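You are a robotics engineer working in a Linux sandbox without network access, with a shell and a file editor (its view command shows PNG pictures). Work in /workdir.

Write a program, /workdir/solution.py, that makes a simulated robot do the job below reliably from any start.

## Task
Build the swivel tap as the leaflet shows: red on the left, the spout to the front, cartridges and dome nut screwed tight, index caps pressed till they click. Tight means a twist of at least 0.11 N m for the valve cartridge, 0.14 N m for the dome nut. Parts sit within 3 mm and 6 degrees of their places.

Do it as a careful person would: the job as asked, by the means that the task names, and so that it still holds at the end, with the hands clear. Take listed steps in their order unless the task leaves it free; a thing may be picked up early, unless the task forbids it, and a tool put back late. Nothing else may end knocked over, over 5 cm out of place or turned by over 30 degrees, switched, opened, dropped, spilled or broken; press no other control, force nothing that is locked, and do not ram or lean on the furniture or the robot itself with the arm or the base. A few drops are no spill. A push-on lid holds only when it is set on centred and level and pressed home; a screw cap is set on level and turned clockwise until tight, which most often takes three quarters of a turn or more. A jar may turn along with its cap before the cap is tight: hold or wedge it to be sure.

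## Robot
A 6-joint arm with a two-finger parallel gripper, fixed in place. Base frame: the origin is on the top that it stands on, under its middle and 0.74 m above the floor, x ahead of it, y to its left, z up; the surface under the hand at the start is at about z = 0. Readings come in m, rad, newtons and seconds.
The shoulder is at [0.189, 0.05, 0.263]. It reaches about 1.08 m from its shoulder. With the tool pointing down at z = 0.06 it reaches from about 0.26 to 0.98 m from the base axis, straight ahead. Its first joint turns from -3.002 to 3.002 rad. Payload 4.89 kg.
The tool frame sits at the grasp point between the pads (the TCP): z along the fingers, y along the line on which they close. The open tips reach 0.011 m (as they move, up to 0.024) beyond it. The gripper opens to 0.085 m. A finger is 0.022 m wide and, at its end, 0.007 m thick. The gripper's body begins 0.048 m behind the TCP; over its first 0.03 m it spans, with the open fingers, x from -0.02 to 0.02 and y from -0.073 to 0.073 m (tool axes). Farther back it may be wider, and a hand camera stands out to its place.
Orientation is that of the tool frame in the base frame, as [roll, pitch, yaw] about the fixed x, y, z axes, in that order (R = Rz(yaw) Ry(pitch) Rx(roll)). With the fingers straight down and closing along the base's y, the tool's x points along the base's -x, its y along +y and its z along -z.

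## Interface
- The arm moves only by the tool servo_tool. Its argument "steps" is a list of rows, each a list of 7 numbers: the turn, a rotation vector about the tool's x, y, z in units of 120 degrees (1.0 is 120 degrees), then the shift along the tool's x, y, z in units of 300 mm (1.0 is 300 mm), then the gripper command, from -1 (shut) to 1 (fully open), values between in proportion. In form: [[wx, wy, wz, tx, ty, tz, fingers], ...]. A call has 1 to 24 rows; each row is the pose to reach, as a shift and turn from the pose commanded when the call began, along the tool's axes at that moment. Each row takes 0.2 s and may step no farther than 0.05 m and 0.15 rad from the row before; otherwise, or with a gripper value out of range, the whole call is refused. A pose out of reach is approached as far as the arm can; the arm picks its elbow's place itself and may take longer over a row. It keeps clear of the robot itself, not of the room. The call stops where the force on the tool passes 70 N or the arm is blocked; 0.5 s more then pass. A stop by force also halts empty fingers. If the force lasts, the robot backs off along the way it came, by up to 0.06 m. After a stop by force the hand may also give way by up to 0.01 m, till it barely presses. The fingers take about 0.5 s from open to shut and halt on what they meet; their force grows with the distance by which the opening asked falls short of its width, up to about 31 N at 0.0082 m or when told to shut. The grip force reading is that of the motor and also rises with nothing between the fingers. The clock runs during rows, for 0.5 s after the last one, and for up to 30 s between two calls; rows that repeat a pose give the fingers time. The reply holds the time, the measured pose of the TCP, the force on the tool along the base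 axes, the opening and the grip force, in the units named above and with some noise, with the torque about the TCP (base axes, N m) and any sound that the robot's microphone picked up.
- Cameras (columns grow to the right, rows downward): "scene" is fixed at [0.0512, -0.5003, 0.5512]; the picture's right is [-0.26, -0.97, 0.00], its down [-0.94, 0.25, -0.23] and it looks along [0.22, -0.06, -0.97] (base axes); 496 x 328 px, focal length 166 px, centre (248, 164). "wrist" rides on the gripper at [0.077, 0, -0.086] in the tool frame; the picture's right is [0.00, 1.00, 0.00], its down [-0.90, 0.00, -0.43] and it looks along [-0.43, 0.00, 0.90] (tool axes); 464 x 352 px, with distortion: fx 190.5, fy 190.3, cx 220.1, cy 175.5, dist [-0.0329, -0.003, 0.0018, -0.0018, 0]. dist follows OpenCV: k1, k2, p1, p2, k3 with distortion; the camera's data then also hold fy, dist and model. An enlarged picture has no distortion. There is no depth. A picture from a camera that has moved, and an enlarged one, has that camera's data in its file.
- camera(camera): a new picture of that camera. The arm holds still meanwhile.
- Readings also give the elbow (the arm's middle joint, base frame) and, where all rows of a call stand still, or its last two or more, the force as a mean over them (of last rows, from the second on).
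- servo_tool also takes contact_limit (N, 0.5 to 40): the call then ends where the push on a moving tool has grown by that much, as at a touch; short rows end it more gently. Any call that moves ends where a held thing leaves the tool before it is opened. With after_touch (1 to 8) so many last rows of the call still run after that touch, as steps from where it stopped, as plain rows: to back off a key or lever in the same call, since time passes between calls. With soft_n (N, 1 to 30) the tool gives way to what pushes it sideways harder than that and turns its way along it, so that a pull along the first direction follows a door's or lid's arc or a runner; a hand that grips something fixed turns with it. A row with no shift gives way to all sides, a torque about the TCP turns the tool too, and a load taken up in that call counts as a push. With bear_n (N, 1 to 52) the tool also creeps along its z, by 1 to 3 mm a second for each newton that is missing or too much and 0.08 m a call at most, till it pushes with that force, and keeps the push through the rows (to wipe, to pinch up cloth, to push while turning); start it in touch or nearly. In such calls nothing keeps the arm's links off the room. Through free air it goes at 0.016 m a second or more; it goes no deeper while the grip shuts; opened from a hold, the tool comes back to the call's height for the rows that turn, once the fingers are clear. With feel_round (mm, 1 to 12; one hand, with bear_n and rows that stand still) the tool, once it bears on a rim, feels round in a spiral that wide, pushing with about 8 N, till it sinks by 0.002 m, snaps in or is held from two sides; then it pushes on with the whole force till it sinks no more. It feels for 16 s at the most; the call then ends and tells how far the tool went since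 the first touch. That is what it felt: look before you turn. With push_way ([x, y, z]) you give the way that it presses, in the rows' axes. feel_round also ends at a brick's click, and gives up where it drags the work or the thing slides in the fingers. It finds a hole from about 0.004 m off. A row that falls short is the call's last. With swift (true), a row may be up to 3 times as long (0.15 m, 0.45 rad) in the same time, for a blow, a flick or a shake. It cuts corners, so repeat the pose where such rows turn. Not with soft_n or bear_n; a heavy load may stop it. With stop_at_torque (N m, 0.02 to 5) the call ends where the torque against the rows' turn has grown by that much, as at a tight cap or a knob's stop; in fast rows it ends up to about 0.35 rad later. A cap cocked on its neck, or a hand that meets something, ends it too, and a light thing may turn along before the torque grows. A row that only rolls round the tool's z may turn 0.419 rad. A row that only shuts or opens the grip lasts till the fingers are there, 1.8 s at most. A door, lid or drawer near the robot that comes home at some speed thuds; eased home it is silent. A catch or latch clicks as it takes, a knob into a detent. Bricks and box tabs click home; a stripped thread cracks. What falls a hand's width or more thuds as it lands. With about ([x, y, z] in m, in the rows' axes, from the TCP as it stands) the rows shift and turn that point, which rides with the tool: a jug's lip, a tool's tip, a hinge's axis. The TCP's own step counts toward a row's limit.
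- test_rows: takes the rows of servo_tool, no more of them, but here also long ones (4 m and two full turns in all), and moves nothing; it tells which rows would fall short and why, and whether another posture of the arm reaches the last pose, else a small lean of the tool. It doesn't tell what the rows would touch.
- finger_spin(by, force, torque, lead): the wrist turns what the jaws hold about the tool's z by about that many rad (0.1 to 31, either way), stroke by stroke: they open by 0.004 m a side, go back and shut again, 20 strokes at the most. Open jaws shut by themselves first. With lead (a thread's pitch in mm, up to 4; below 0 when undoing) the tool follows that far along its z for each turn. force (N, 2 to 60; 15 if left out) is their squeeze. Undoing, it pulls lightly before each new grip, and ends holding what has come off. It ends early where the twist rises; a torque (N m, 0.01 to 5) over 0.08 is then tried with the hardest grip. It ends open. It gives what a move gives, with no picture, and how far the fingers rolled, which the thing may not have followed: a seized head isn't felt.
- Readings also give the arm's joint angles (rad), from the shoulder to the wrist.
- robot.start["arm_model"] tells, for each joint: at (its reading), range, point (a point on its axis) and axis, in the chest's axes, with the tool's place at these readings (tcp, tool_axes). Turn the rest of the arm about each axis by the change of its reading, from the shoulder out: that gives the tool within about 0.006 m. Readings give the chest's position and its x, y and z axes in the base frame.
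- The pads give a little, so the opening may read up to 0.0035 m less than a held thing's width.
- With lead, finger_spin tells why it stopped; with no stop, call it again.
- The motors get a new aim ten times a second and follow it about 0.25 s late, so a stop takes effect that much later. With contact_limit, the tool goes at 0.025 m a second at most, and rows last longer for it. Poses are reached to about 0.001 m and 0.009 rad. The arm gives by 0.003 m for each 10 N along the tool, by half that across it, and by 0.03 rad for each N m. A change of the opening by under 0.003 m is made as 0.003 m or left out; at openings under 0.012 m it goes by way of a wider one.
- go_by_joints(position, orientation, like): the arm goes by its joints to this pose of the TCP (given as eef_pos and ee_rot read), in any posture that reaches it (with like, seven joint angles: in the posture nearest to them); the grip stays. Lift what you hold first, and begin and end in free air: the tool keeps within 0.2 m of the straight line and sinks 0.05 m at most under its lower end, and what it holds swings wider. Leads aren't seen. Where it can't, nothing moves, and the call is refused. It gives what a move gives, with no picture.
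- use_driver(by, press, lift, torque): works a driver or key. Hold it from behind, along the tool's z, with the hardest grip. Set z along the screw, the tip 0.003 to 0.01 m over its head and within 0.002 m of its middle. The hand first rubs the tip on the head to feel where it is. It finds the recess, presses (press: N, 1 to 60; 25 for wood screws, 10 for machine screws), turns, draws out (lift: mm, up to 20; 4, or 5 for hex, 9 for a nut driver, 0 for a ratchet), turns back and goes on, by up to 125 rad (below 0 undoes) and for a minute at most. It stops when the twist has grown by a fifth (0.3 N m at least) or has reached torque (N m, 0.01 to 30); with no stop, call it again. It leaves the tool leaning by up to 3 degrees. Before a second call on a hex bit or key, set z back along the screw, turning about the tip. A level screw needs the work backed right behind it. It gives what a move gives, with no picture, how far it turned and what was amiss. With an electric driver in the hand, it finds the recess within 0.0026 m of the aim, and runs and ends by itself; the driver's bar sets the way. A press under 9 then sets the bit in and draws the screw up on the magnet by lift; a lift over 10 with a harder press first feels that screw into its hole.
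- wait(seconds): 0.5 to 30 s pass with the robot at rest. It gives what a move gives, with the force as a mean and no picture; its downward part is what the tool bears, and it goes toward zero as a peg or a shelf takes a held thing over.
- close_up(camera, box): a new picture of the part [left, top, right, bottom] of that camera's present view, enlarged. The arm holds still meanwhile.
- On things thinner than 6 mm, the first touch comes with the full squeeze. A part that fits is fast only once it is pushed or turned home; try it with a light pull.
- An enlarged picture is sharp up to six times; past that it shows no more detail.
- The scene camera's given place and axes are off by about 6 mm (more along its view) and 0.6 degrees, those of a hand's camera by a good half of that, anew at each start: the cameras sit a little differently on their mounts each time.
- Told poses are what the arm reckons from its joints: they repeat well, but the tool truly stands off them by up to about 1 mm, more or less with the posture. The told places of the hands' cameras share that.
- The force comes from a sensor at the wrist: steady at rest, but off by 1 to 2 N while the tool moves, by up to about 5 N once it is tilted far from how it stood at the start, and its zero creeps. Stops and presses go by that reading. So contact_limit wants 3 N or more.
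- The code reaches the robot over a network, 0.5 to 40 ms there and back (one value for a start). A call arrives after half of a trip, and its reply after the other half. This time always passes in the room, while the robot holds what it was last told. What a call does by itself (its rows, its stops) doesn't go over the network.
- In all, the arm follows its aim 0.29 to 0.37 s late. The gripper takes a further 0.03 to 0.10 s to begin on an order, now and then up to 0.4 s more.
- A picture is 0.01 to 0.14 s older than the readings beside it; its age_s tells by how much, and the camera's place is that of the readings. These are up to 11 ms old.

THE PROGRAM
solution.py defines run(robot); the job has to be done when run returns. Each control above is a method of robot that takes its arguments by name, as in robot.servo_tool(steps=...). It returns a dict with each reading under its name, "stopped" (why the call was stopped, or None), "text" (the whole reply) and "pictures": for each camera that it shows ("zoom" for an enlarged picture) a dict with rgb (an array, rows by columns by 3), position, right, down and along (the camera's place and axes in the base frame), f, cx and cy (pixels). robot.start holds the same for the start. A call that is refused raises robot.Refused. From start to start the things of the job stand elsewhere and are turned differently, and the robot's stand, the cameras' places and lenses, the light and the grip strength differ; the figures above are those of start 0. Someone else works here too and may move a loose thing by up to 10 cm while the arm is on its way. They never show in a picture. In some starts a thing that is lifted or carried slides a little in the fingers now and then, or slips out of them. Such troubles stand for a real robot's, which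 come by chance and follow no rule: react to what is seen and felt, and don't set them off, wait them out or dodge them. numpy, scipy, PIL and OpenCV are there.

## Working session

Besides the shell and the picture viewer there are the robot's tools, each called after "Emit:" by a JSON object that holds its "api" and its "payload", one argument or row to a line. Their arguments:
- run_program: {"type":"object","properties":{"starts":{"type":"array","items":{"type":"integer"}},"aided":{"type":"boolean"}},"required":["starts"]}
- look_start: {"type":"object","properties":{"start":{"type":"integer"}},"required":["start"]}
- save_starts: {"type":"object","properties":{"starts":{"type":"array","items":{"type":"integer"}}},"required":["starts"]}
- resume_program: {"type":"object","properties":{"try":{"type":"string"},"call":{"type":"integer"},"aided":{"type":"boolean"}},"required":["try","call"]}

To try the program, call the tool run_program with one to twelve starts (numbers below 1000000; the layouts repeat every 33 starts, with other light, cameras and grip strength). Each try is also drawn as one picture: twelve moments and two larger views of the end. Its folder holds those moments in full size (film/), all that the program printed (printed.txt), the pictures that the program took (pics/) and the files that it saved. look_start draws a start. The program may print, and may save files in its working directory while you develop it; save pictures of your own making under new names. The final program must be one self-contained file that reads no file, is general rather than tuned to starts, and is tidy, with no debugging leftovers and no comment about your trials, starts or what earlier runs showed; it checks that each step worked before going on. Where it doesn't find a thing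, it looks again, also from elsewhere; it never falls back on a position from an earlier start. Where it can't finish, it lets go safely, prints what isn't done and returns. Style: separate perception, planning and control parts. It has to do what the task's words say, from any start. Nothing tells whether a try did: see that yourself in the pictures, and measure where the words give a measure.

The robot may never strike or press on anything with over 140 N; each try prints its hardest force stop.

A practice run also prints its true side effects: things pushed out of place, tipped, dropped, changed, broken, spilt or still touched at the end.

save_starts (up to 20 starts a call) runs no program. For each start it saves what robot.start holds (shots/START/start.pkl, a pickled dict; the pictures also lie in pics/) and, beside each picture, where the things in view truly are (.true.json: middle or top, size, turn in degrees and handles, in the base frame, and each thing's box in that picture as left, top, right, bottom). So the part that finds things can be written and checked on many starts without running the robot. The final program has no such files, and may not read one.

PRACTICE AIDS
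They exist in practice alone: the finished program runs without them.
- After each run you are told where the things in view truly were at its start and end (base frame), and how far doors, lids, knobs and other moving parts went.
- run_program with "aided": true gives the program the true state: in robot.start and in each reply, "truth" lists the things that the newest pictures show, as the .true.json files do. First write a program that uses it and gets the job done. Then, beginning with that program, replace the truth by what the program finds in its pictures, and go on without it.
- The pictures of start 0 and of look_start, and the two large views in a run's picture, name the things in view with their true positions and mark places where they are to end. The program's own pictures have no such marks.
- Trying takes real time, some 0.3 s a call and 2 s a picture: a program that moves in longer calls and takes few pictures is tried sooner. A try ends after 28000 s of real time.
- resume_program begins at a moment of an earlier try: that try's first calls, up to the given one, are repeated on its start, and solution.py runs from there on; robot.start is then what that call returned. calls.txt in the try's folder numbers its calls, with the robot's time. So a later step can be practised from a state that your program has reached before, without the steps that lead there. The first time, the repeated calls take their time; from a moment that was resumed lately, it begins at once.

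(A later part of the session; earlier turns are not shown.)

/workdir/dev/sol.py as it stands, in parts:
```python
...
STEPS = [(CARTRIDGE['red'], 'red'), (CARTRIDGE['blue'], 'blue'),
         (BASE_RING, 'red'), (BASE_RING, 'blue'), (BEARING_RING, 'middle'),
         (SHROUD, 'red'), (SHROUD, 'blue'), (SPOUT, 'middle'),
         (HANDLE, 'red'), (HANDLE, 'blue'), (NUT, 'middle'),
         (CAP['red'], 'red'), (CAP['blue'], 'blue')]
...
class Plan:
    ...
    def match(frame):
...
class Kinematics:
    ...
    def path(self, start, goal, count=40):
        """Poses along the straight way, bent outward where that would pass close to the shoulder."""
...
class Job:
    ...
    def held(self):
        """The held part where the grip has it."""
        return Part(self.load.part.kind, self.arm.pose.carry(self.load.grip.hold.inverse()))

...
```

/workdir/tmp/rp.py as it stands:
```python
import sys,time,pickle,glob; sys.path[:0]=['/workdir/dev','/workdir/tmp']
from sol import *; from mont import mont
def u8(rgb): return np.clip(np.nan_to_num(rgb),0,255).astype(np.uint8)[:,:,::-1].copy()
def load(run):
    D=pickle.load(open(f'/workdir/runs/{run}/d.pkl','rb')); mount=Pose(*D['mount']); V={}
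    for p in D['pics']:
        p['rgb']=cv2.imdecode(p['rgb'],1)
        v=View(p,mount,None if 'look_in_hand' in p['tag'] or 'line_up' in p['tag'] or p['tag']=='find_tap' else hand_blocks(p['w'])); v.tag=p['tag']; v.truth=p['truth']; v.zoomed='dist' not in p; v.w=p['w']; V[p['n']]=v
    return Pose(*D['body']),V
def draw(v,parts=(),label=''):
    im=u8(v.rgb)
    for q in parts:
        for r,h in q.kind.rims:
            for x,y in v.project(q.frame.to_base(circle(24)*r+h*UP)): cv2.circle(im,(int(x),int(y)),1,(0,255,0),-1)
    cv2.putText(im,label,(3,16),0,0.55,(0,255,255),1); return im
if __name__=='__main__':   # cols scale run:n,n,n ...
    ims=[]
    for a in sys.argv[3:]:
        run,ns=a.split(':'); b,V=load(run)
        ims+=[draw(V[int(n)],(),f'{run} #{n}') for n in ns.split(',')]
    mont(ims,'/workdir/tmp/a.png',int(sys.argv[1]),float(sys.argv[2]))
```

```bash
cd /workdir && awk '/build spout/{f=1} f' runs/026_start11/log.txt | grep -v '^        <' | sed 's/  */ /g' | cut -c1-220 | grep -v 'test_r\|close_' | head -110
```

```text
 build spout middle
 make_room <spout [600.5, -168.0, 67.0] lean 0.0 yaw 90.1 s 1.00>
 pick <base ring [634.6, -78.0, 0.0] lean 0.0 yaw 0.0 s 0.79>
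 grasp <base ring [634.6, -78.0, 0.0] lean 0.0 yaw 0.0 s 0.79>
 #277 609s servo_ 18 [634.9, -78.6, 115.8] F [0.2, -0.3, 0.1] w 48.3 0.1 
 go #277 -> <opt 0.04 [634.6, -78.0, 116.5] <grip fit 61.0 tilt 0>> 0.0s
 #278 610s servo_ 1 [634.9, -78.6, 115.8] F [0.3, -0.7, 0.1] w 61.6 0.1 
 look_closely #279 <base ring [634.6, -78.0, 0.0] lean 0.0 yaw 0.0 s 0.79> -> <base ring [635.0, -78.1, 0.0] lean 0.0 yaw 0.0 s 0.99> 0.1s
 truth base ring [0.634, -0.078, 0.005] 92.0 0
 #280 612s servo_ 2 [635.1, -78.3, 116.7] F [0.0, -0.2, -0.1] w 61.6 0.0 
 #281 616s servo_ 11 {'contact_limit': 6} [635.4, -78.1, 33.1] F [0.0, -0.6, 0.5] w 61.6 0.0 
 #282 617s servo_ 2 [635.4, -78.1, 33.1] F [0.1, -0.5, 0.6] w 61.6 0.0 
 #283 618s servo_ 2 [635.4, -78.1, 33.1] F [0.0, -0.6, 0.7] w 61.6 0.0 
 #284 619s servo_ 2 [633.9, -77.5, 33.3] F [0.5, -0.5, 0.0] w 61.6 0.1 
 #285 620s servo_ 2 [635.4, -78.0, 33.2] F [0.1, -0.4, 0.2] w 61.6 0.0 
 #286 621s servo_ 4 {'contact_limit': 6} [635.4, -78.3, 22.9] F [-0.1, -0.3, 0.2] w 61.6 0.1 
 #287 623s servo_ 1 [635.4, -78.3, 22.9] F [0.0, -0.7, 0.5] w 47.7 40.4 
 #288 625s servo_ 5 {'contact_limit': 15} [635.5, -77.9, 62.5] F [0.1, -0.5, -0.5] w 47.7 41.0 
 #289 627s servo_ 6 [635.2, -77.8, 115.8] F [0.1, -0.5, -0.6] w 47.7 40.6 
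 set_down
 #291 630s servo_ 8 [725.6, -18.0, 117.8] F [-0.2, -0.5, -0.4] w 47.7 40.7 
 go #291 -> <opt 0.00 [725.3, -17.9, 118.0] > 0.3s
 #292 634s servo_ 10 {'contact_limit': 5} [725.8, -18.3, 43.0] F [0.0, -0.7, -0.2] w 47.7 41.2 
 #293 636s servo_ 24 {'contact_limit': 4} [726.0, -18.4, 23.1] F [0.5, -0.3, 0.9] w 47.7 41.1 stopped in row 13: the force on the tool changed by as much as was asked; the commanded pose now lies on the row's line, as fa
 #294 638s servo_ 1 [726.0, -18.4, 23.0] F [0.2, -0.2, 0.1] w 61.1 0.0 
 #295 640s servo_ 8 [725.7, -18.3, 117.9] F [0.0, -0.2, -0.9] w 61.1 0.1 
 fetch spout
 pick <spout [241.9, -363.1, 18.0] lean 0.0 yaw 123.0 s 0.85>
 grasp <spout [241.9, -363.1, 18.0] lean 0.0 yaw 123.0 s 0.85>
 #297 646s servo_ 24 [241.5, -362.1, 119.3] F [-0.1, -0.5, 0.6] w 61.1 0.1 
 #298 646s servo_ 1 [241.5, -362.1, 119.3] F [0.2, -0.8, 0.6] w 61.1 0.0 
 go #298 -> <opt 0.01 [241.9, -363.1, 118.0] <grip fit 50.0 tilt 0>> 0.0s
 #299 648s servo_ 1 [241.5, -362.1, 119.3] F [0.0, -0.7, 0.7] w 50.4 0.0 
 look_closely #300 <spout [241.9, -363.1, 18.0] lean 0.0 yaw 123.0 s 0.85> -> <spout [242.3, -363.7, 18.0] lean 0.0 yaw 123.0 s 0.88> 0.2s
 truth swivel spout [0.208, -0.312, 0.048] -147.0 1
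 #301 649s servo_ 2 [241.9, -363.2, 119.4] F [-0.1, -0.6, 0.3] w 50.4 0.1 
 #302 650s servo_ 2 [242.4, -364.1, 118.1] F [0.2, -0.6, 0.5] w 50.4 0.1 
 #303 651s servo_ 2 [242.3, -364.1, 119.0] F [0.2, -0.2, -0.1] w 50.4 0.1 
 #304 652s servo_ 2 [242.3, -364.1, 119.0] F [0.1, -0.5, 0.0] w 50.4 0.1 
 #305 653s servo_ 2 [241.9, -363.2, 119.2] F [0.1, -0.5, 0.2] w 50.4 0.2 
 #306 655s servo_ 5 {'contact_limit': 6} [242.3, -363.2, 79.7] F [0.0, -0.4, 0.3] w 50.4 0.0 
 #307 656s servo_ 2 [242.6, -364.0, 79.8] F [-0.3, -0.3, 0.2] w 50.4 0.1 
 #308 658s servo_ 2 [242.4, -363.5, 80.7] F [-0.3, -0.4, -0.2] w 50.4 0.1 
 #309 659s servo_ 4 {'contact_limit': 6} [242.5, -363.2, 70.5] F [0.0, -0.4, 0.3] w 50.4 0.0 
 #310 660s servo_ 1 [242.6, -363.2, 70.6] F [-0.2, -0.2, 0.6] w 36.0 41.0 
 INJECT spout 0.09462336032725763
 #311 662s servo_ 5 {'contact_limit': 15} [242.7, -363.0, 110.3] F [-0.3, -0.5, -2.1] w 36.0 40.5 
 #312 664s servo_ 3 [242.7, -363.3, 118.3] F [-0.1, -0.3, -2.2] w 36.0 40.6 
 set_on <spout [600.5, -168.0, 67.0] lean 0.0 yaw 90.1 s 1.00>
 #314 668s servo_ 18 [278.0, -343.9, 173.5] F [-0.3, -0.9, 0.0] w 0.0 29.9 stopped: the held thing left the tool (injected)
 !! go a free move ended early: stopped: the held thing left the tool (injected)
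 !! set_on a free move ended early: stopped: the held thing left the tool (injected)
 recover <spout [600.5, -168.0, 67.0] lean 0.0 yaw 90.1 s 1.00>
 let_go
 #315 669s servo_ 1 [278.0, -343.9, 173.4] F [-0.3, -0.8, -0.2] w 8.0 0.0 
 #316 670s servo_ 5 [278.1, -344.4, 200.3] F [-0.3, -0.4, -0.4] w 8.0 0.2 
 survey 
 #318 674s servo_ 14 [559.7, -151.2, 323.8] F [0.0, -1.2, -0.2] w 8.0 0.1 
 go #318 -> <opt 0.14 [559.4, -151.9, 324.0] > 0.0s
 #321 677s servo_ 12 [859.2, -151.4, 324.1] F [0.1, -0.9, -0.3] w 8.0 0.0 
 go #321 -> <opt 0.13 [859.4, -151.6, 324.0] > 0.0s
 #324 680s servo_ 12 [820.0, -341.6, 323.5] F [0.8, -0.4, 0.4] w 8.0 0.0 
 go #324 -> <opt 0.09 [820.6, -341.6, 324.0] > 0.0s
 #327 684s servo_ 12 [514.1, -326.0, 323.6] F [0.7, -0.9, 0.5] w 8.0 0.1 
 go #327 -> <opt 0.12 [514.2, -326.4, 324.0] > 0.0s
 #330 687s servo_ 12 [230.9, -354.7, 323.5] F [0.7, -0.9, 0.5] w 8.0 0.1 
 go #330 -> <opt 0.15 [230.8, -355.6, 324.0] > 0.0s
 #333 691s servo_ 17 [336.2, -193.4, 306.8] F [0.8, -1.0, -1.0] w 8.0 0.1 
 go #333 -> <opt 0.45 [335.8, -193.6, 307.9] > 0.0s
 seek_fallen spout 
 look_from_sides <spout [166.1, -267.2, 18.0] lean 0.0 yaw -54.0 s 0.48>
 #336 712s servo_ 11 [210.6, -392.6, 216.1] F [0.7, -0.3, 0.1] w 8.0 0.1 
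 go #336 -> <opt 0.09 [210.6, -392.6, 216.5] > 0.0s
 #339 715s servo_ 7 [130.9, -392.5, 216.3] F [1.3, -0.8, -0.4] w 8.0 0.1 
 go #339 -> <opt 0.00 [130.6, -392.6, 216.4] > 0.0s
 #342 717s servo_ 9 [290.4, -392.6, 216.6] F [0.2, -0.8, -0.5] w 8.0 0.0 
 go #342 -> <opt 0.00 [290.6, -392.6, 216.1] > 0.0s
 fallen 3 guess <spout [166.1, -267.2, 18.0] lean 0.0 yaw -54.0 s 0.48> -> <spout [241.9, -368.0, 48.0] lean 19.3 yaw 122.9 s 0.64> centre [201.3, -313.6, 58.3] [([0.201, -0.312, 0.061], -145.0, 19)]
 make_room <spout [600.5, -168.0, 67.0] lean 0.0 yaw 90.1 s 1.00>
 fetch spout
 pick <spout [241.9, -368.0, 48.0] lean 19.3 yaw 122.9 s 0.64>
 grasp <spout [241.9, -368.0, 48.0] lean 19.3 yaw 122.9 s 0.64>
 #345 726s servo_ 17 [227.2, -358.6, 125.9] F [0.2, -0.8, 2.1] w 8.0 0.0 
 go #345 -> <opt 0.02 [227.1, -359.1, 125.8] <grip fit 50.0 tilt 0>> 0.0s
 #346 727s servo_ 1 [227.2, -358.6, 125.8] F [-0.2, -0.9, 2.4] w 50.4 0.1 
 look_closely #347 <spout [241.9, -368.0, 48.0] lean 19.3 yaw 122.9 s 0.64> -> <spout [243.1, -364.6, 47.1] lean 19.2 yaw 123.6 s 0.89> 0.1s
 truth swivel spout [0.201, -0.312, 0.061] -145.0 19
 #348 729s servo_ 4 [226.4, -361.2, 126.1] F [0.6, -1.2, 1.9] w 50.4 0.0 
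 #349 730s servo_ 2 [226.4, -361.2, 126.1] F [0.4, -1.0, 1.8] w 50.4 0.1 
 #350 731s servo_ 2 [226.4, -361.2, 126.1] F [0.5, -1.1, 2.1] w 50.4 0.1 
 #351 732s servo_ 2 [226.5, -360.3, 125.3] F [0.5, -1.2, 2.0] w 50.4 0.0 
 #352 733s servo_ 2 [226.5, -360.1, 126.2] F [0.7, -1.3, 1.9] w 50.4 0.0 
 #353 735s servo_ 3 {'contact_limit': 6} [226.3, -360.1, 106.3] F [0.7, -1.2, 2.2] w 50.4 0.1 
 #354 736s servo_ 2 [226.8, -361.1, 106.5] F [0.9, -1.0, 2.3] w 50.4 0.1 
 #355 737s servo_ 2 [226.3, -360.0, 106.3] F [0.6, -1.3, 2.3] w 50.4 0.1 
 #356 738s servo_ 2 [226.1, -361.2, 106.2] F [0.7, -1.2, 2.4] w 50.4 0.1 
 #357 739s servo_ 2 [227.0, -360.9, 106.3] F [0.5, -1.1, 2.2] w 50.4 0.1 
 #358 741s servo_ 4 {'contact_limit': 6} [226.7, -361.0, 96.5] F [0.7, -1.0, 2.3] w 50.4 0.1 
 #359 742s servo_ 1 [226.7, -360.7, 96.4] F [0.6, -0.6, 2.5] w 36.0 40.5 
 #360 745s servo_ 5 {'contact_limit': 15} [227.1, -360.3, 136.2] F [0.5, -1.1, -2.2] w 36.0 40.7 
 set_on <spout [600.5, -168.0, 67.0] lean 0.0 yaw 90.1 s 1.00>
 #362 748s servo_ 15 [600.6, -168.2, 203.2] F [-0.3, -1.0, -1.4] w 36.0 40.5 
 go #362 -> <opt 0.72 [600.5, -168.0, 204.0] > 0.0s
 line_up <spout [600.5, -168.0, 67.0] lean 0.0 yaw 90.1 s 1.00>
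 held #363 <spout [600.9, -168.2, 151.2] lean 0.3 yaw 90.3 s 1.00> -> <spout [599.5, -168.4, 153.9] lean 4.9 yaw 90.3 s 0.66> moved [-1.4, 0.1, -2.7] SLID
 !! line_up it does not show in the hand
 !! set_on it does not show in the hand
 recover <spout [600.5, -168.0, 67.0] lean 0.0 yaw 90.1 s 1.00>
 let_go
 #364 750s servo_ 1 {'contact_limit': 20} [600.5, -168.3, 203.7] F [-0.5, -0.9, -1.9] w 36.0 40.7 
```

```bash
cd /workdir && awk '/build blue/{f=1} f' runs/026_start15/log.txt | grep -v '^        <' | sed 's/  */ /g' | cut -c1-200 | grep -v 'servo_\|^ go #' | sed -n 1,60p | awk '!s[substr($0,index($0,"refused"))]++ || !/refused/'
```

```text
 build blue cartridge blue
 make_room <blue cartridge [323.5, -419.6, 62.0] lean 0.0 yaw 45.0 s 1.00>
 fetch blue cartridge
 pick <blue cartridge [113.3, -469.6, 6.0] lean 0.0 yaw 0.0 s 0.50>
 grasp <blue cartridge [113.3, -469.6, 6.0] lean 0.0 yaw 0.0 s 0.50>
 look_closely #133 <blue cartridge [113.3, -469.6, 6.0] lean 0.0 yaw 0.0 s 0.50> -> <blue cartridge [112.6, -470.3, 6.0] lean 0.0 yaw 0.0 s 0.92> 0.1s
 truth valve cartridge [0.112, -0.47, 0.041] 134.0 0
 INJECT blue cartridge 0.16433745501437988
 set_on <blue cartridge [323.5, -419.6, 62.0] lean 0.0 yaw 45.0 s 1.00>
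 !! go a free move ended early: stopped: the held thing left the tool (injected)
 !! set_on a free move ended early: stopped: the held thing left the tool (injected)
 recover <blue cartridge [323.5, -419.6, 62.0] lean 0.0 yaw 45.0 s 1.00>
 let_go
 survey 
 seek_fallen blue cartridge 
 look_from_sides <blue cartridge [211.1, -420.3, 18.0] lean 0.0 yaw 24.0 s 0.47>
 fallen 3 guess <blue cartridge [211.1, -420.3, 18.0] lean 0.0 yaw 24.0 s 0.47> -> <blue cartridge [218.4, -451.2, 13.7] lean 97.5 yaw 173.4 s 0.77> centre [222.4, -416.7, 9.1] [([0.54, -0.635, 0.015]
 make_room <blue cartridge [323.5, -419.6, 62.0] lean 0.0 yaw 45.0 s 1.00>
 fetch blue cartridge
 pick <blue cartridge [218.4, -451.2, 13.7] lean 97.5 yaw 173.4 s 0.77>
 grasp <blue cartridge [218.4, -451.2, 13.7] lean 97.5 yaw 173.4 s 0.77>
 look_from_sides <blue cartridge [218.4, -451.2, 13.7] lean 97.5 yaw 173.4 s 0.77>
 fallen 3 guess <blue cartridge [218.4, -451.2, 13.7] lean 97.5 yaw 173.4 s 0.77> -> <blue cartridge [218.0, -451.2, 12.7] lean 96.7 yaw 173.2 s 0.79> centre [222.1, -416.7, 8.6] [([0.54, -0.635, 0.01
 !! go there is no way to get there
 !! grasp there is no way to get there
 !! pick there is no way to get there
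 !! fetch there is no way to get there
 recover <blue cartridge [323.5, -419.6, 62.0] lean 0.0 yaw 45.0 s 1.00>
 let_go
 survey 
 #195 refused row 16, 17, 18, 19, 20, 21, 22, 23, 24 (row 16: the arm would meet the robot's body; short by 0.017 m and 0.15
 #196 refused row 18, 19, 20, 21, 22, 23, 24 (row 18: the arm would meet the robot's body; short by 0.019 m and 0.017 rad; n
 seek_fallen blue cartridge 
 look_from_sides <blue cartridge [218.8, -451.6, 17.2] lean 99.0 yaw 174.0 s 0.47>
 fallen 3 guess <blue cartridge [218.8, -451.6, 17.2] lean 99.0 yaw 174.0 s 0.47> -> <blue cartridge [218.1, -451.3, 13.0] lean 96.9 yaw 173.3 s 0.78> centre [222.1, -416.7, 8.8] [([0.54, -0.635, 0.01
 make_room <blue cartridge [323.5, -419.6, 62.0] lean 0.0 yaw 45.0 s 1.00>
 fetch blue cartridge
 pick <blue cartridge [218.1, -451.3, 13.0] lean 96.9 yaw 173.3 s 0.78>
 grasp <blue cartridge [218.1, -451.3, 13.0] lean 96.9 yaw 173.3 s 0.78>
 look_from_sides <blue cartridge [218.1, -451.3, 13.0] lean 96.9 yaw 173.3 s 0.78>
 fallen 3 guess <blue cartridge [218.1, -451.3, 13.0] lean 96.9 yaw 173.3 s 0.78> -> <blue cartridge [218.1, -451.6, 13.4] lean 97.4 yaw 173.2 s 0.76> centre [222.2, -417.1, 8.9] [([0.54, -0.635, 0.01
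 !! go there is no way to get there
 !! grasp there is no way to get there
 !! pick there is no way to get there
 !! fetch there is no way to get there
 recover <blue cartridge [323.5, -419.6, 62.0] lean 0.0 yaw 45.0 s 1.00>
 let_go
 survey 
 seek_fallen blue cartridge 
 look_from_sides <blue cartridge [212.9, -425.6, 18.0] lean 0.0 yaw 36.0 s 0.51>
 fallen 3 guess <blue cartridge [212.9, -425.6, 18.0] lean 0.0 yaw 36.0 s 0.51> -> <blue cartridge [218.2, -451.6, 12.4] lean 96.3 yaw 173.4 s 0.73> centre [222.2, -417.0, 8.5] [([0.54, -0.635, 0.015]
 make_room <blue cartridge [323.5, -419.6, 62.0] lean 0.0 yaw 45.0 s 1.00>
 fetch blue cartridge
 pick <blue cartridge [218.2, -451.6, 12.4] lean 96.3 yaw 173.4 s 0.73>
 grasp <blue cartridge [218.2, -451.6, 12.4] lean 96.3 yaw 173.4 s 0.73>
 look_from_sides <blue cartridge [218.2, -451.6, 12.4] lean 96.3 yaw 173.4 s 0.73>
 fallen 3 guess <blue cartridge [218.2, -451.6, 12.4] lean 96.3 yaw 173.4 s 0.73> -> <blue cartridge [218.1, -451.6, 13.5] lean 98.1 yaw 173.3 s 0.76> centre [222.1, -417.2, 8.5] [([0.54, -0.635, 0.01
 !! go there is no way to get there
 !! grasp there is no way to get there
 !! pick there is no way to get there
```

```bash
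cd /workdir && awk '/build red/{f=1} f' runs/026_start18/log.txt | grep -v '^        <' | sed 's/  */ /g' | cut -c1-200 | grep -v 'servo_\|^ go #' | sed -n 6,32p; echo; grep -n -B45 '!! fasten it got lost' runs/026_start6/log.txt | grep -v '^[0-9]*-        <' | sed 's/  */ /g' | cut -c1-210 | tail -32
```

```text
 look_closely #53 <red cartridge [388.8, -341.7, 6.0] lean 0.0 yaw 0.0 s 0.63> -> <red cartridge [388.4, -342.5, 6.0] lean 0.0 yaw 0.0 s 0.93> 0.1s
 truth valve cartridge [0.388, -0.343, 0.041] -164.0 0
 INJECT red cartridge 0.12968507248614441
 set_on <red cartridge [676.8, -167.1, 62.0] lean 0.0 yaw 90.1 s 1.00>
 !! go a free move ended early: stopped: the held thing left the tool (injected)
 !! set_on a free move ended early: stopped: the held thing left the tool (injected)
 recover <red cartridge [676.8, -167.1, 62.0] lean 0.0 yaw 90.1 s 1.00>
 let_go
 survey 
 seek_fallen red cartridge 
 look_from_sides <red cartridge [447.1, -251.6, 17.2] lean 99.0 yaw -162.0 s 0.59>
 fallen 3 guess <red cartridge [447.1, -251.6, 17.2] lean 99.0 yaw -162.0 s 0.59> -> <red cartridge [447.2, -252.2, 14.0] lean 93.0 yaw -160.6 s 0.84> centre [435.6, -219.2, 12.1] [([0.794, -0.39, 0.0
 make_room <red cartridge [676.8, -167.1, 62.0] lean 0.0 yaw 90.1 s 1.00>
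 fetch red cartridge
 pick <red cartridge [447.2, -252.2, 14.0] lean 93.0 yaw -160.6 s 0.84>
 grasp <red cartridge [447.2, -252.2, 14.0] lean 93.0 yaw -160.6 s 0.84>
 look_from_sides <red cartridge [447.2, -252.2, 14.0] lean 93.0 yaw -160.6 s 0.84>
 fallen 3 guess <red cartridge [447.2, -252.2, 14.0] lean 93.0 yaw -160.6 s 0.84> -> <red cartridge [446.9, -251.8, 14.1] lean 92.9 yaw -160.6 s 0.84> centre [435.3, -218.9, 12.3] [([0.794, -0.39, 0.0
 !! go there is no way to get there
 !! grasp there is no way to get there
 !! pick there is no way to get there
 !! fetch there is no way to get there
 recover <red cartridge [676.8, -167.1, 62.0] lean 0.0 yaw 90.1 s 1.00>
 let_go
 survey 
 seek_fallen red cartridge 
 look_from_sides <red cartridge [447.1, -251.6, 17.2] lean 99.0 yaw -162.0 s 0.57>

178- #162 254s servo_ 15 [719.8, 233.8, 119.0] F [0.2, 0.2, 0.4] w 36.3 0.1 
179- go #162 -> <opt 0.00 [719.9, 233.9, 118.9] <grip fit 36.0 tilt 0>> 0.0s
180- #163 254s servo_ 1 [719.7, 233.8, 118.9] F [0.0, 0.1, 0.7] w 36.3 0.1 
181- look_closely #164 <red cartridge [719.9, 233.9, 0.0] lean 0.0 yaw -30.0 s 1.00> -> <red cartridge [720.8, 234.9, -0.0] lean 0.0 yaw -30.0 s 0.97> 0.1s
182- truth valve cartridge [0.721, 0.236, 0.035] 120.0 0
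183- #165 256s servo_ 2 [720.6, 234.5, 119.1] F [-0.3, 0.0, 0.2] w 36.3 0.1 
184- #166 257s servo_ 2 [721.5, 235.4, 118.9] F [0.0, -0.4, 0.3] w 36.3 0.1 
185- #167 258s servo_ 2 [720.5, 235.3, 118.9] F [-0.1, -0.1, 0.3] w 36.3 0.0 
186- #168 259s servo_ 2 [720.7, 234.1, 118.9] F [0.4, -0.1, 0.0] w 36.3 0.0 
187- #169 260s servo_ 2 [720.3, 235.3, 118.7] F [-0.2, 0.1, 0.0] w 36.3 0.0 
188- #170 263s servo_ 9 {'contact_limit': 6} [720.5, 235.4, 49.7] F [0.1, -0.7, 0.4] w 36.3 0.0 
189- #171 264s servo_ 2 [720.8, 234.4, 48.6] F [0.0, -0.3, 0.2] w 36.3 0.1 
190- #172 265s servo_ 2 [721.4, 235.5, 48.7] F [-0.3, -0.6, -0.1] w 36.3 0.0 
191- #173 266s servo_ 2 [720.8, 234.3, 49.4] F [-0.1, 0.0, 0.1] w 36.3 0.1 
192- #174 267s servo_ 2 [720.5, 235.1, 48.4] F [-0.6, -1.0, -0.6] w 36.3 0.0 
193- #175 269s servo_ 4 {'contact_limit': 6} [720.5, 235.2, 38.8] F [-0.2, -0.1, 0.2] w 36.3 0.0 
194- #176 270s servo_ 1 [720.5, 235.2, 38.8] F [-0.2, -0.2, 0.3] w 21.9 37.3 
195- #177 272s servo_ 5 {'contact_limit': 15} [720.8, 235.1, 78.8] F [-0.6, -0.2, -1.6] w 21.9 37.4 
196- #178 274s servo_ 5 [720.8, 235.3, 118.6] F [0.1, 0.0, -0.6] w 21.9 37.0 
197- set_on <red cartridge [596.8, 287.6, 62.0] lean 0.0 yaw 135.0 s 1.00>
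198- #180 276s servo_ 8 [597.0, 287.5, 190.4] F [0.5, -0.2, -0.9] w 21.9 36.6 
199- go #180 -> <opt 0.01 [596.8, 287.6, 190.9] > 0.0s
200- line_up <red cartridge [596.8, 287.6, 62.0] lean 0.0 yaw 135.0 s 1.00>
201- held #181 <red cartridge [596.9, 287.3, 151.5] lean 0.3 yaw -44.8 s 1.00> -> <red cartridge [596.7, 287.0, 151.7] lean 1.2 yaw -44.8 s 0.96> moved [0.3, -0.3, -0.2] 
202- #182 280s servo_ 13 {'contact_limit': 6} [597.4, 287.6, 117.6] F [-0.5, -0.2, -0.3] w 21.9 36.7 
203- #183 281s servo_ 2 [597.1, 288.5, 117.2] F [0.0, 0.0, -1.1] w 21.9 36.7 
204- #184 282s servo_ 2 [597.1, 288.5, 117.2] F [0.0, -0.2, -1.1] w 21.9 36.9 
205- #185 283s servo_ 2 [597.1, 288.4, 117.9] F [0.4, -0.4, -0.9] w 21.9 36.5 
206- #186 284s servo_ 5 {'contact_limit': 6} [596.9, 288.3, 108.7] F [-2.6, 0.6, -1.2] w 21.9 36.7 stopped in row 5: the force on the tool changed by as much as was asked; the commanded pose now lies on the row
207- fasten <red cartridge [596.8, 287.6, 62.0] lean 0.0 yaw 135.0 s 1.00>
208- #187 305s finger 0 {'by': 14.0, 'force': 20, 'torque': 0.2, 'lead': 2.0} [596.7, 279.6, 111.8] F [0.0, -0.9, -0.3] w 0.0 29.3 fingers rolled: 2.618 the grip shut on nothing
209: !! fasten it got lost while it was turned
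```

```bash
cd /workdir && awk '/build spout/{f=1} f' runs/026_start15/log.txt | grep -v '^        <' | sed 's/  */ /g' | cut -c1-230 | grep -v 'servo_\|^ go #\|refused' | sed -n 1,60p
```

```text
 build spout middle
 make_room <spout [377.3, -473.3, 67.0] lean 0.0 yaw 45.0 s 1.00>
 pick <base ring [419.0, -388.4, 0.0] lean 0.0 yaw 0.0 s 0.73>
 grasp <base ring [419.0, -388.4, 0.0] lean 0.0 yaw 0.0 s 0.73>
 look_closely #365 <base ring [419.0, -388.4, 0.0] lean 0.0 yaw 0.0 s 0.73> -> <base ring [418.1, -388.3, 0.0] lean 0.0 yaw 0.0 s 0.98> 0.1s
 truth base ring [0.417, -0.387, 0.005] 158.0 0
 set_down
 fetch spout
 pick <spout [19.9, -373.1, 18.0] lean 0.0 yaw 64.5 s 0.81>
 grasp <spout [19.9, -373.1, 18.0] lean 0.0 yaw 64.5 s 0.81>
 look_closely #395 <spout [19.9, -373.1, 18.0] lean 0.0 yaw 64.5 s 0.81> -> <spout [19.2, -372.6, 18.0] lean 0.0 yaw 64.5 s 0.89> 0.2s
 truth swivel spout [0.046, -0.316, 0.048] 154.0 1
 INJECT spout 0.06813511313647529
 set_down
 !! go a free move ended early: stopped: the held thing left the tool (injected)
 !! set_down a free move ended early: stopped: the held thing left the tool (injected)
 !! fetch a free move ended early: stopped: the held thing left the tool (injected)
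 recover <spout [377.3, -473.3, 67.0] lean 0.0 yaw 45.0 s 1.00>
 let_go
 survey 
 seek_fallen blue cartridge 
 look_from_sides <blue cartridge [218.8, -451.6, 17.2] lean 99.0 yaw 174.0 s 0.47>
 fallen 3 guess <blue cartridge [218.8, -451.6, 17.2] lean 99.0 yaw 174.0 s 0.47> -> <blue cartridge [218.1, -451.2, 13.2] lean 96.8 yaw 173.2 s 0.79> centre [222.2, -416.7, 9.0] [([0.54, -0.635, 0.015], 127.0, 0), ([0.19, -0.396,
 seek_fallen spout 
 look_from_sides <spout [74.2, -418.8, 78.7] lean 180.0 yaw 66.0 s 0.51>
 fallen 3 guess <spout [74.2, -418.8, 78.7] lean 180.0 yaw 66.0 s 0.51> -> <spout [73.1, -418.1, 53.2] lean 174.1 yaw 65.9 s 0.59> centre [99.7, -359.7, 29.1] [([0.098, -0.359, 0.026], -24.0, 178)]
 make_room <spout [377.3, -473.3, 67.0] lean 0.0 yaw 45.0 s 1.00>
 fetch spout
 pick <spout [73.1, -418.1, 53.2] lean 174.1 yaw 65.9 s 0.59>
 grasp <spout [73.1, -418.1, 53.2] lean 174.1 yaw 65.9 s 0.59>
 look_from_sides <spout [73.1, -418.1, 53.2] lean 174.1 yaw 65.9 s 0.59>
 fallen 3 guess <spout [73.1, -418.1, 53.2] lean 174.1 yaw 65.9 s 0.59> -> <spout [72.9, -418.2, 53.5] lean 173.9 yaw 65.7 s 0.59> centre [99.6, -359.6, 29.6] [([0.098, -0.359, 0.026], -24.0, 178)]
 set_down
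 pick <spout [182.8, -597.1, 18.7] lean 90.0 yaw -0.0 s 1.00>
 grasp <spout [182.8, -597.1, 18.7] lean 90.0 yaw -0.0 s 1.00>
 look_from_sides <spout [182.8, -597.1, 18.7] lean 90.0 yaw -0.0 s 1.00>
 fallen 3 guess <spout [182.8, -597.1, 18.7] lean 90.0 yaw -0.0 s 1.00> -> <spout [180.0, -595.6, 11.3] lean 90.4 yaw -0.8 s 0.68> centre [241.1, -627.0, 12.8] [([0.242, -0.629, 0.014], -6.0, 90)]
 set_down
 pick <spout [235.9, -614.8, 18.7] lean 90.0 yaw -30.0 s 1.00>
 grasp <spout [235.9, -614.8, 18.7] lean 90.0 yaw -30.0 s 1.00>
 look_from_sides <spout [235.9, -614.8, 18.7] lean 90.0 yaw -30.0 s 1.00>
 fallen 3 guess <spout [235.9, -614.8, 18.7] lean 90.0 yaw -30.0 s 1.00> -> <spout [247.1, -606.3, 12.3] lean 91.4 yaw -36.4 s 0.62> centre [278.5, -667.3, 14.2] [([0.276, -0.669, 0.014], -41.0, 90)]
 set_down
 pick <spout [288.9, -667.8, 18.7] lean 90.0 yaw -30.0 s 1.00>
 grasp <spout [288.9, -667.8, 18.7] lean 90.0 yaw -30.0 s 1.00>
 look_from_sides <spout [288.9, -667.8, 18.7] lean 90.0 yaw -30.0 s 1.00>
 fallen 3 guess <spout [288.9, -667.8, 18.7] lean 90.0 yaw -30.0 s 1.00> -> <spout [296.3, -658.0, 12.2] lean 91.1 yaw -34.9 s 0.64> centre [329.3, -718.2, 13.5] [([0.327, -0.72, 0.015], -39.0, 90)]
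 set_down
 pick <spout [342.0, -720.8, 18.7] lean 90.0 yaw -60.0 s 1.00>
 grasp <spout [342.0, -720.8, 18.7] lean 90.0 yaw -60.0 s 1.00>
 look_from_sides <spout [342.0, -720.8, 18.7] lean 90.0 yaw -60.0 s 1.00>
 !! go there is no way to get there
 fallen 2 guess <spout [342.0, -720.8, 18.7] lean 90.0 yaw -60.0 s 1.00> -> <spout [349.8, -717.6, 0.5] lean 85.3 yaw -63.0 s 0.69> centre [350.4, -785.7, 9.1] [([0.348, -0.788, 0.014], -68.0, 90)]
 set_down
 !! fetch no good grip on it was found
 recover <spout [377.3, -473.3, 67.0] lean 0.0 yaw 45.0 s 1.00>
 let_go
 survey 
 seek_fallen blue cartridge 
 look_from_sides <blue cartridge [223.5, -432.7, 0.0] lean 0.0 yaw 66.0 s 0.45>
```

```bash
cd /workdir && awk '/!! fasten it got lost/{f=1} f' runs/026_start6/log.txt | grep -v '^        <' | sed 's/  */ /g' | cut -c1-210 | grep -v 'servo_ 2 ' | head -34; grep -h 'finger' runs/02[0-3]_*/log.txt | grep -c 'by'; grep -h 'shut on nothing' runs/0*/log.txt | cut -c1-200; cd tmp; python3 rp.py 3 0.8 026_start6:181,191 026_start15:186 026_start18:90 2>&1 | tail -1; python3 - <<'E'
import pickle
for r in ('026_start6','026_start15','026_start18'):
    D=pickle.load(open(f'/workdir/runs/{r}/d.pkl','rb')); print(r,[(p['n'],p['tag'].split('/')[-1]) for p in D['pics'] if 80<p['n']<200 and 'survey'!=p['tag'].split('/')[-1]])
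E
```

```text
 !! fasten it got lost while it was turned
 recover <red cartridge [596.8, 287.6, 62.0] lean 0.0 yaw 135.0 s 1.00>
 let_go
 #188 306s servo_ 1 [596.7, 279.6, 111.9] F [0.0, -0.6, -0.5] w 8.1 0.2 
 #189 308s servo_ 7 [596.8, 279.8, 199.9] F [0.3, -0.9, -0.2] w 8.1 0.2 
 #191 310s servo_ 7 [641.9, 332.8, 203.5] F [0.1, -0.9, -0.6] w 8.1 0.1 
 go #191 -> <opt 0.03 [642.2, 333.0, 203.0] > 0.0s
 look_closely #192 <red cartridge [596.8, 287.6, 62.0] lean 0.0 yaw 135.0 s 1.00> -> <red cartridge [598.3, 283.9, 72.3] lean 5.9 yaw 135.1 s 0.71> 0.4s
 truth fluted handle [0.56, 0.381, 0.012] -39.0 0
 survey 
 #194 313s servo_ 10 [480.9, 383.7, 324.2] F [0.6, -0.4, -0.5] w 8.1 0.1 
 go #194 -> <opt 0.07 [480.1, 382.8, 324.0] > 0.0s
 #197 318s servo_ 19 [601.2, 595.2, 322.9] F [-0.3, -0.7, -0.5] w 8.1 0.1 
 go #197 -> <opt 0.14 [601.3, 595.0, 324.0] > 0.0s
 #200 321s servo_ 10 [757.2, 439.6, 324.8] F [0.4, -0.1, -0.5] w 8.1 0.2 
 go #200 -> <opt 0.10 [756.9, 439.4, 324.0] > 0.0s
 #203 324s servo_ 12 [558.5, 237.6, 323.0] F [0.2, 0.2, -0.2] w 8.1 0.0 
 go #203 -> <opt 0.12 [558.1, 237.5, 324.0] > 0.0s
 #206 328s servo_ 19 [434.9, 1.3, 323.1] F [0.0, -1.4, -0.3] w 8.1 0.1 
 go #206 -> <opt 0.14 [433.8, 1.8, 324.0] > 0.0s
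 #209 331s servo_ 10 [326.4, 184.8, 307.5] F [0.4, -1.7, -1.0] w 8.1 0.0 
 go #209 -> <opt 0.45 [326.1, 185.0, 307.9] > 0.0s
 seek_fallen red cartridge 
 look_from_sides <red cartridge [623.1, 139.7, 17.2] lean 99.0 yaw 126.0 s 0.59>
 #212 355s servo_ 14 [701.4, 187.6, 176.4] F [-0.4, -0.4, -0.2] w 8.1 0.1 
 go #212 -> <opt 0.15 [701.2, 188.2, 176.7] > 0.0s
 #215 357s servo_ 7 [741.4, 118.4, 177.1] F [0.0, 0.2, 0.0] w 8.1 0.1 
 go #215 -> <opt 0.00 [741.3, 118.5, 176.7] > 0.0s
 #218 359s servo_ 9 [661.4, 257.0, 176.6] F [0.2, -1.0, -0.3] w 8.1 0.1 
 go #218 -> <opt 0.00 [661.4, 257.2, 176.4] > 0.0s
 fallen 3 guess <red cartridge [623.1, 139.7, 17.2] lean 99.0 yaw 126.0 s 0.59> -> <red cartridge [623.6, 138.8, 13.0] lean 96.6 yaw 125.9 s 0.84> centre [651.8, 159.2, 9.0] [([0.67, 0.128, 0.015], -137.0, 0), 
 make_room <red cartridge [596.8, 287.6, 62.0] lean 0.0 yaw 135.0 s 1.00>
 fetch red cartridge
 pick <shroud [669.9, 127.4, 0.0] lean 0.0 yaw 0.0 s 0.85>
148
      #76 120s finger 0 {'by': 14.0, 'force': 20, 'torque': 0.2, 'lead': 2.0} [520.2, -129.1, 109.2] F [0.1, 0.6, -0.3] w 0.0 24.8 fingers rolled: 2.618 the grip shut on nothing
      #187 305s finger 0 {'by': 14.0, 'force': 20, 'torque': 0.2, 'lead': 2.0} [596.7, 279.6, 111.8] F [0.0, -0.9, -0.3] w 0.0 29.3 fingers rolled: 2.618 the grip shut on nothing
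KeyError: 191
026_start6 [(92, 'look_from_sides'), (95, 'look_from_sides'), (98, 'look_from_sides'), (101, 'look_from_sides'), (104, 'look_from_sides'), (107, 'look_from_sides'), (133, 'look_from_sides'), (136, 'look_from_sides'), (139, 'look_from_sides'), (164, 'look_closely'), (181, 'look_in_hand'), (192, 'look_closely')]
026_start15 [(91, 'look_from_sides'), (94, 'look_from_sides'), (97, 'look_from_sides'), (101, 'look_closely'), (105, 'look_closely'), (109, 'look_closely'), (118, 'look_in_hand'), (129, 'look_closely'), (133, 'look_closely'), (165, 'look_from_sides'), (168, 'look_from_sides'), (171, 'look_from_sides'), (174, 'look_from_sides'), (177, 'look_from_sides'), (180, 'look_from_sides')]
026_start18 [(92, 'look_from_sides'), (95, 'look_from_sides'), (98, 'look_from_sides'), (101, 'look_from_sides'), (104, 'look_from_sides'), (107, 'look_from_sides'), (130, 'look_from_sides'), (133, 'look_from_sides'), (136, 'look_from_sides'), (139, 'look_from_sides'), (142, 'look_from_sides'), (145, 'look_from_sides'), (148, 'look_from_sides'), (151, 'look_from_sides'), (154, 'look_from_sides'), (177, 'look_from_sides'), (180, 'look_from_sides'), (183, 'look_from_sides'), (186, 'look_from_sides'), (189, 'look_from_sides'), (192, 'look_from_sides')]
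```

```bash
cd /workdir && grep -l 'shut on nothing' runs/0*/log.txt; cat > tmp/t48.py <<'E'
import re,glob,numpy as np
rows=[]
for f in sorted(glob.glob('/workdir/runs/0[12]*/log.txt')):
    L=open(f).read().split('\n')
    for i,l in enumerate(L):
        m=re.match(r'\s*fasten <(\w+) cartridge \[(.*?)\]',l)
        if not m: continue
        seat=np.array(eval(m[2])); j=i
        while j>0 and 'set_on' not in L[j] and 'take_again' not in L[j]: j-=1
        blk=L[j:i]; held=[x for x in blk if 'held #' in x]; pr=[x for x in blk if 'contact_limit' in x or 'bear_n' in x]
        if not held or not pr: continue
        h=re.search(r'-> <.*? \[(.*?)\] lean (\S+).*moved \[(.*?)\]',held[0]); 
        if not h: continue
        last=re.search(r'\} \[(.*?)\] F \[(.*?)\] w (\S+)',pr[-1]); 
        fs=next((x for x in L[i:i+8] if 'finger' in x),''); fm=re.search(r'\} \[(.*?)\] F',fs)
        if not fm or not last: continue
        p=np.array(eval(last[1])); F=np.array(eval(last[2])); q=np.array(eval(fm[1]))
        rows.append((f.split('/')[3],len(pr)-1,p[2],eval(h[3])[2],float(h[2]),np.hypot(*(p-seat)[:2]),np.hypot(*F[:2]),F[2],'stopped' in pr[-1] or 'touch' in pr[-1],np.hypot(*(q-p)[:2]),q[2]-p[2],'nothing' in fs,last[3]))
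print(len(rows))
for r in sorted(rows,key=lambda r:-(r[2]-max(r[3],0)*(abs(r[3])>2)))[:22]+[r for r in rows if r[11]]: print('%-12s n%d z %.1f slid %.1f lean %.1f off %.1f Flat %.1f Fz %.1f %s  spin drift %.1f dz %.1f %s w %s'%r)
z=np.array([r[2] for r in rows if abs(r[3])<2]); print(np.percentile(z,[5,25,50,75,95]))
E
python3 tmp/t48.py
```

```text
runs/019_start3/log.txt
runs/026_start6/log.txt
54
021_start10  n1 z 110.0 slid 0.5 lean 0.1 off 0.5 Flat 1.0 Fz 1.1 True  spin drift 0.7 dz -7.6 False w 22.1
026_start6   n1 z 108.7 slid -0.2 lean 1.2 off 0.7 Flat 2.7 Fz -1.2 True  spin drift 8.7 dz 3.1 True w 21.9
026_start1   n2 z 124.6 slid 16.4 lean 0.3 off 0.5 Flat 2.2 Fz 3.3 False  spin drift 0.9 dz -21.4 False w 18.0
026_start11  n1 z 107.6 slid 0.1 lean 0.6 off 0.3 Flat 0.4 Fz 0.6 True  spin drift 0.9 dz -4.6 False w 22.4
021_start7   n2 z 107.5 slid 0.2 lean 0.2 off 1.2 Flat 4.2 Fz 6.2 False  spin drift 0.6 dz -3.1 False w 22.4
020_start0   n1 z 107.4 slid 0.8 lean 1.2 off 1.0 Flat 0.4 Fz 0.6 True  spin drift 0.5 dz -4.4 False w 24.3
021_start15  n1 z 107.4 slid 0.7 lean 0.4 off 0.6 Flat 0.6 Fz 1.4 True  spin drift 0.8 dz -4.4 False w 23.8
021_start8   n1 z 107.4 slid 0.0 lean 0.1 off 0.6 Flat 0.5 Fz 0.9 True  spin drift 0.4 dz -4.8 False w 22.6
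022_start8   n1 z 107.4 slid 0.3 lean 1.0 off 0.5 Flat 0.6 Fz 0.7 True  spin drift 1.0 dz -4.7 False w 21.8
026_start1   n1 z 107.4 slid 0.5 lean 0.7 off 0.7 Flat 1.4 Fz -0.3 True  spin drift 0.8 dz -4.6 False w 22.4
023_start42  n1 z 107.3 slid 0.4 lean 0.1 off 0.2 Flat 0.2 Fz 0.6 True  spin drift 0.3 dz -4.4 False w 24.4
020_start16  n4 z 107.2 slid 0.2 lean 0.7 off 0.2 Flat 0.9 Fz 5.7 False  spin drift 0.2 dz -3.4 False w 22.1
020_start19  n1 z 107.2 slid 0.6 lean 0.2 off 0.8 Flat 0.6 Fz -0.1 True  spin drift 0.9 dz -4.3 False w 24.9
021_start10  n2 z 107.2 slid 0.4 lean 0.3 off 0.2 Flat 2.4 Fz 2.8 False  spin drift 0.4 dz -4.7 False w 22.3
022_start10  n1 z 107.2 slid 0.4 lean 0.4 off 0.9 Flat 0.3 Fz 0.2 True  spin drift 1.0 dz -4.8 False w 22.1
023_start40  n1 z 107.2 slid 0.6 lean 1.0 off 0.5 Flat 0.4 Fz 0.3 True  spin drift 0.6 dz -4.5 False w 24.3
020_start3   n1 z 124.4 slid 17.3 lean 0.1 off 0.6 Flat 0.3 Fz 0.0 True  spin drift 0.8 dz -3.8 False w 17.5
020_start10  n2 z 107.1 slid 0.4 lean 0.3 off 1.8 Flat 0.5 Fz 0.9 True  spin drift 1.8 dz -4.5 False w 22.1
020_start13  n1 z 107.1 slid -0.3 lean 0.3 off 0.1 Flat 0.8 Fz 1.0 True  spin drift 0.1 dz -4.8 False w 22.0
020_start2   n1 z 107.1 slid -0.4 lean 0.8 off 1.4 Flat 0.4 Fz 0.7 True  spin drift 1.2 dz -3.9 False w 22.1
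021_start12  n1 z 107.1 slid -0.2 lean 0.6 off 0.6 Flat 0.5 Fz 0.7 True  spin drift 0.5 dz -4.2 False w 22.1
021_start14  n1 z 107.1 slid 0.2 lean 0.5 off 0.5 Flat 1.4 Fz 2.9 False  spin drift 1.4 dz -3.8 False w 21.9
026_start6   n1 z 108.7 slid -0.2 lean 1.2 off 0.7 Flat 2.7 Fz -1.2 True  spin drift 8.7 dz 3.1 True w 21.9
[106.3   106.8   107.    107.2   107.555]
```

```bash
cd /workdir && grep -B14 'shut on nothing' runs/019_start3/log.txt | sed 's/  */ /g' | cut -c1-200 | tail -9; cat > tmp/t49.py <<'E'
import re,glob,sys,numpy as np,collections
sys.path.insert(0,'/workdir/dev'); from sol import *
K={k.name:k for k,_ in STEPS}; D=collections.defaultdict(list)
for f in sorted(glob.glob('/workdir/runs/02[0-9]*/log.txt')):
    L=open(f).read().split('\n')
    for i,l in enumerate(L):
        m=re.match(r'\s*fasten <([a-z ]+) \[(.*?)\]',l)
        if not m: continue
        j=i
        while j>0 and 'set_on' not in L[j] and 'take_again' not in L[j]: j-=1
        z=None; off=None; stops=[]
        for x in L[j:i]:
            s=re.search(r'servo_ \d+ (\{.*\})? ?\[(.*?)\] F \[(.*?)\]',x)
            if s:
                z=eval(s[2])[2]
                if s[1] and 'contact' in s[1] and off is not None: stops.append(z-off-K[m[1]].set_on*1e3)
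            h=re.search(r'held #.*-> <.*? \[(.*?)\] lean',x)
            if h and z is not None: off=z-eval(h[1])[2]
        if len(stops)>1: D[m[1].replace('red ','').replace('blue ','')].append((stops[1],stops[-1],len(stops)-1))
for k,v in D.items():
    v=np.array(v); print('%-12s n=%d first'%(k,len(v)),np.percentile(v[:,0],[0,10,50,75,90]).round(1),'last',np.percentile(v[:,1],[0,10,50,90,100]).round(1),'stages',np.bincount(v[:,2].astype(int)),'last>1.2:',np.sort(v[v[:,1]>1.2,1]).round(1))
E
python3 tmp/t49.py
```

```text
 look_closely #71 <red cartridge [524.4, -131.1, 150.7] lean 0.2 yaw 30.0 s 1.00> -> <red cartridge [526.6, -139.6, 147.6] lean 3.3 yaw 30.1 s 0.64> 0.3s
 truth valve cartridge [0.523, -0.136, 0.188] -1.0 3
 #72 95s servo_ 5 [520.3, -128.9, 191.8] F [-0.2, 0.2, -1.0] w 22.0 30.8 
 look_closely #73 <red cartridge [523.6, -131.2, 147.6] lean 0.2 yaw 30.1 s 1.00> -> <red cartridge [523.7, -131.2, 147.6] lean 0.2 yaw 30.1 s 0.67> 0.2s
 truth valve cartridge [0.521, -0.129, 0.188] -1.0 6
 #74 99s servo_ 12 {'contact_limit': 6} [520.3, -129.1, 122.3] F [0.1, 0.3, -0.8] w 22.0 30.5 
 #75 100s servo_ 5 {'contact_limit': 6} [520.3, -129.1, 112.7] F [0.0, 0.2, 0.3] w 22.0 30.5 stopped in row 5: the force on the tool changed by as much as was asked; the commanded pose now lies on the
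 fasten <red cartridge [523.9, -131.5, 62.0] lean 0.0 yaw -90.0 s 1.00>
 #76 120s finger 0 {'by': 14.0, 'force': 20, 'torque': 0.2, 'lead': 2.0} [520.2, -129.1, 109.2] F [0.1, 0.6, -0.3] w 0.0 24.8 fingers rolled: 2.618 the grip shut on nothing
cartridge    n=54 first [-1.  -0.3  0.1  2.9  4. ] last [-1.  -0.5 -0.1  0.4  2.6] stages [ 0 40 10  4] last>1.2: [2.  2.6]
base ring    n=44 first [2.9 3.3 4.1 4.4 4.7] last [-0.7 -0.5  0.1  0.6  1.5] stages [ 0  0 44] last>1.2: [1.5]
bearing ring n=28 first [ 0.6  0.6  0.9 43.5 43.7] last [0.3 0.4 0.8 1.  1.3] stages [ 0 18 10] last>1.2: [1.3]
shroud       n=42 first [-0.9 -0.1  0.2  0.4  0.5] last [-0.9 -0.1  0.2  0.4  0.8] stages [ 0 40  2] last>1.2: []
spout        n=25 first [-0.8 -0.7 -0.3 -0.   0.3] last [-0.8 -0.7 -0.3  0.3  1.3] stages [ 0 25] last>1.2: [1.3]
handle       n=40 first [-0.1  0.2  0.5  0.7 30.5] last [-0.1  0.2  0.4  0.7  6.4] stages [ 0 34  6] last>1.2: [6.4]
dome nut     n=20 first [-1.1 -1.  -0.7 -0.6 -0.3] last [-1.1 -1.  -0.7 -0.3 -0.2] stages [ 0 20] last>1.2: []
cap          n=37 first [-1.1 -0.9 -0.6  4.5  4.8] last [-1.6 -1.1 -0.8 -0.5 -0.4] stages [ 0 24  8  5] last>1.2: []
```

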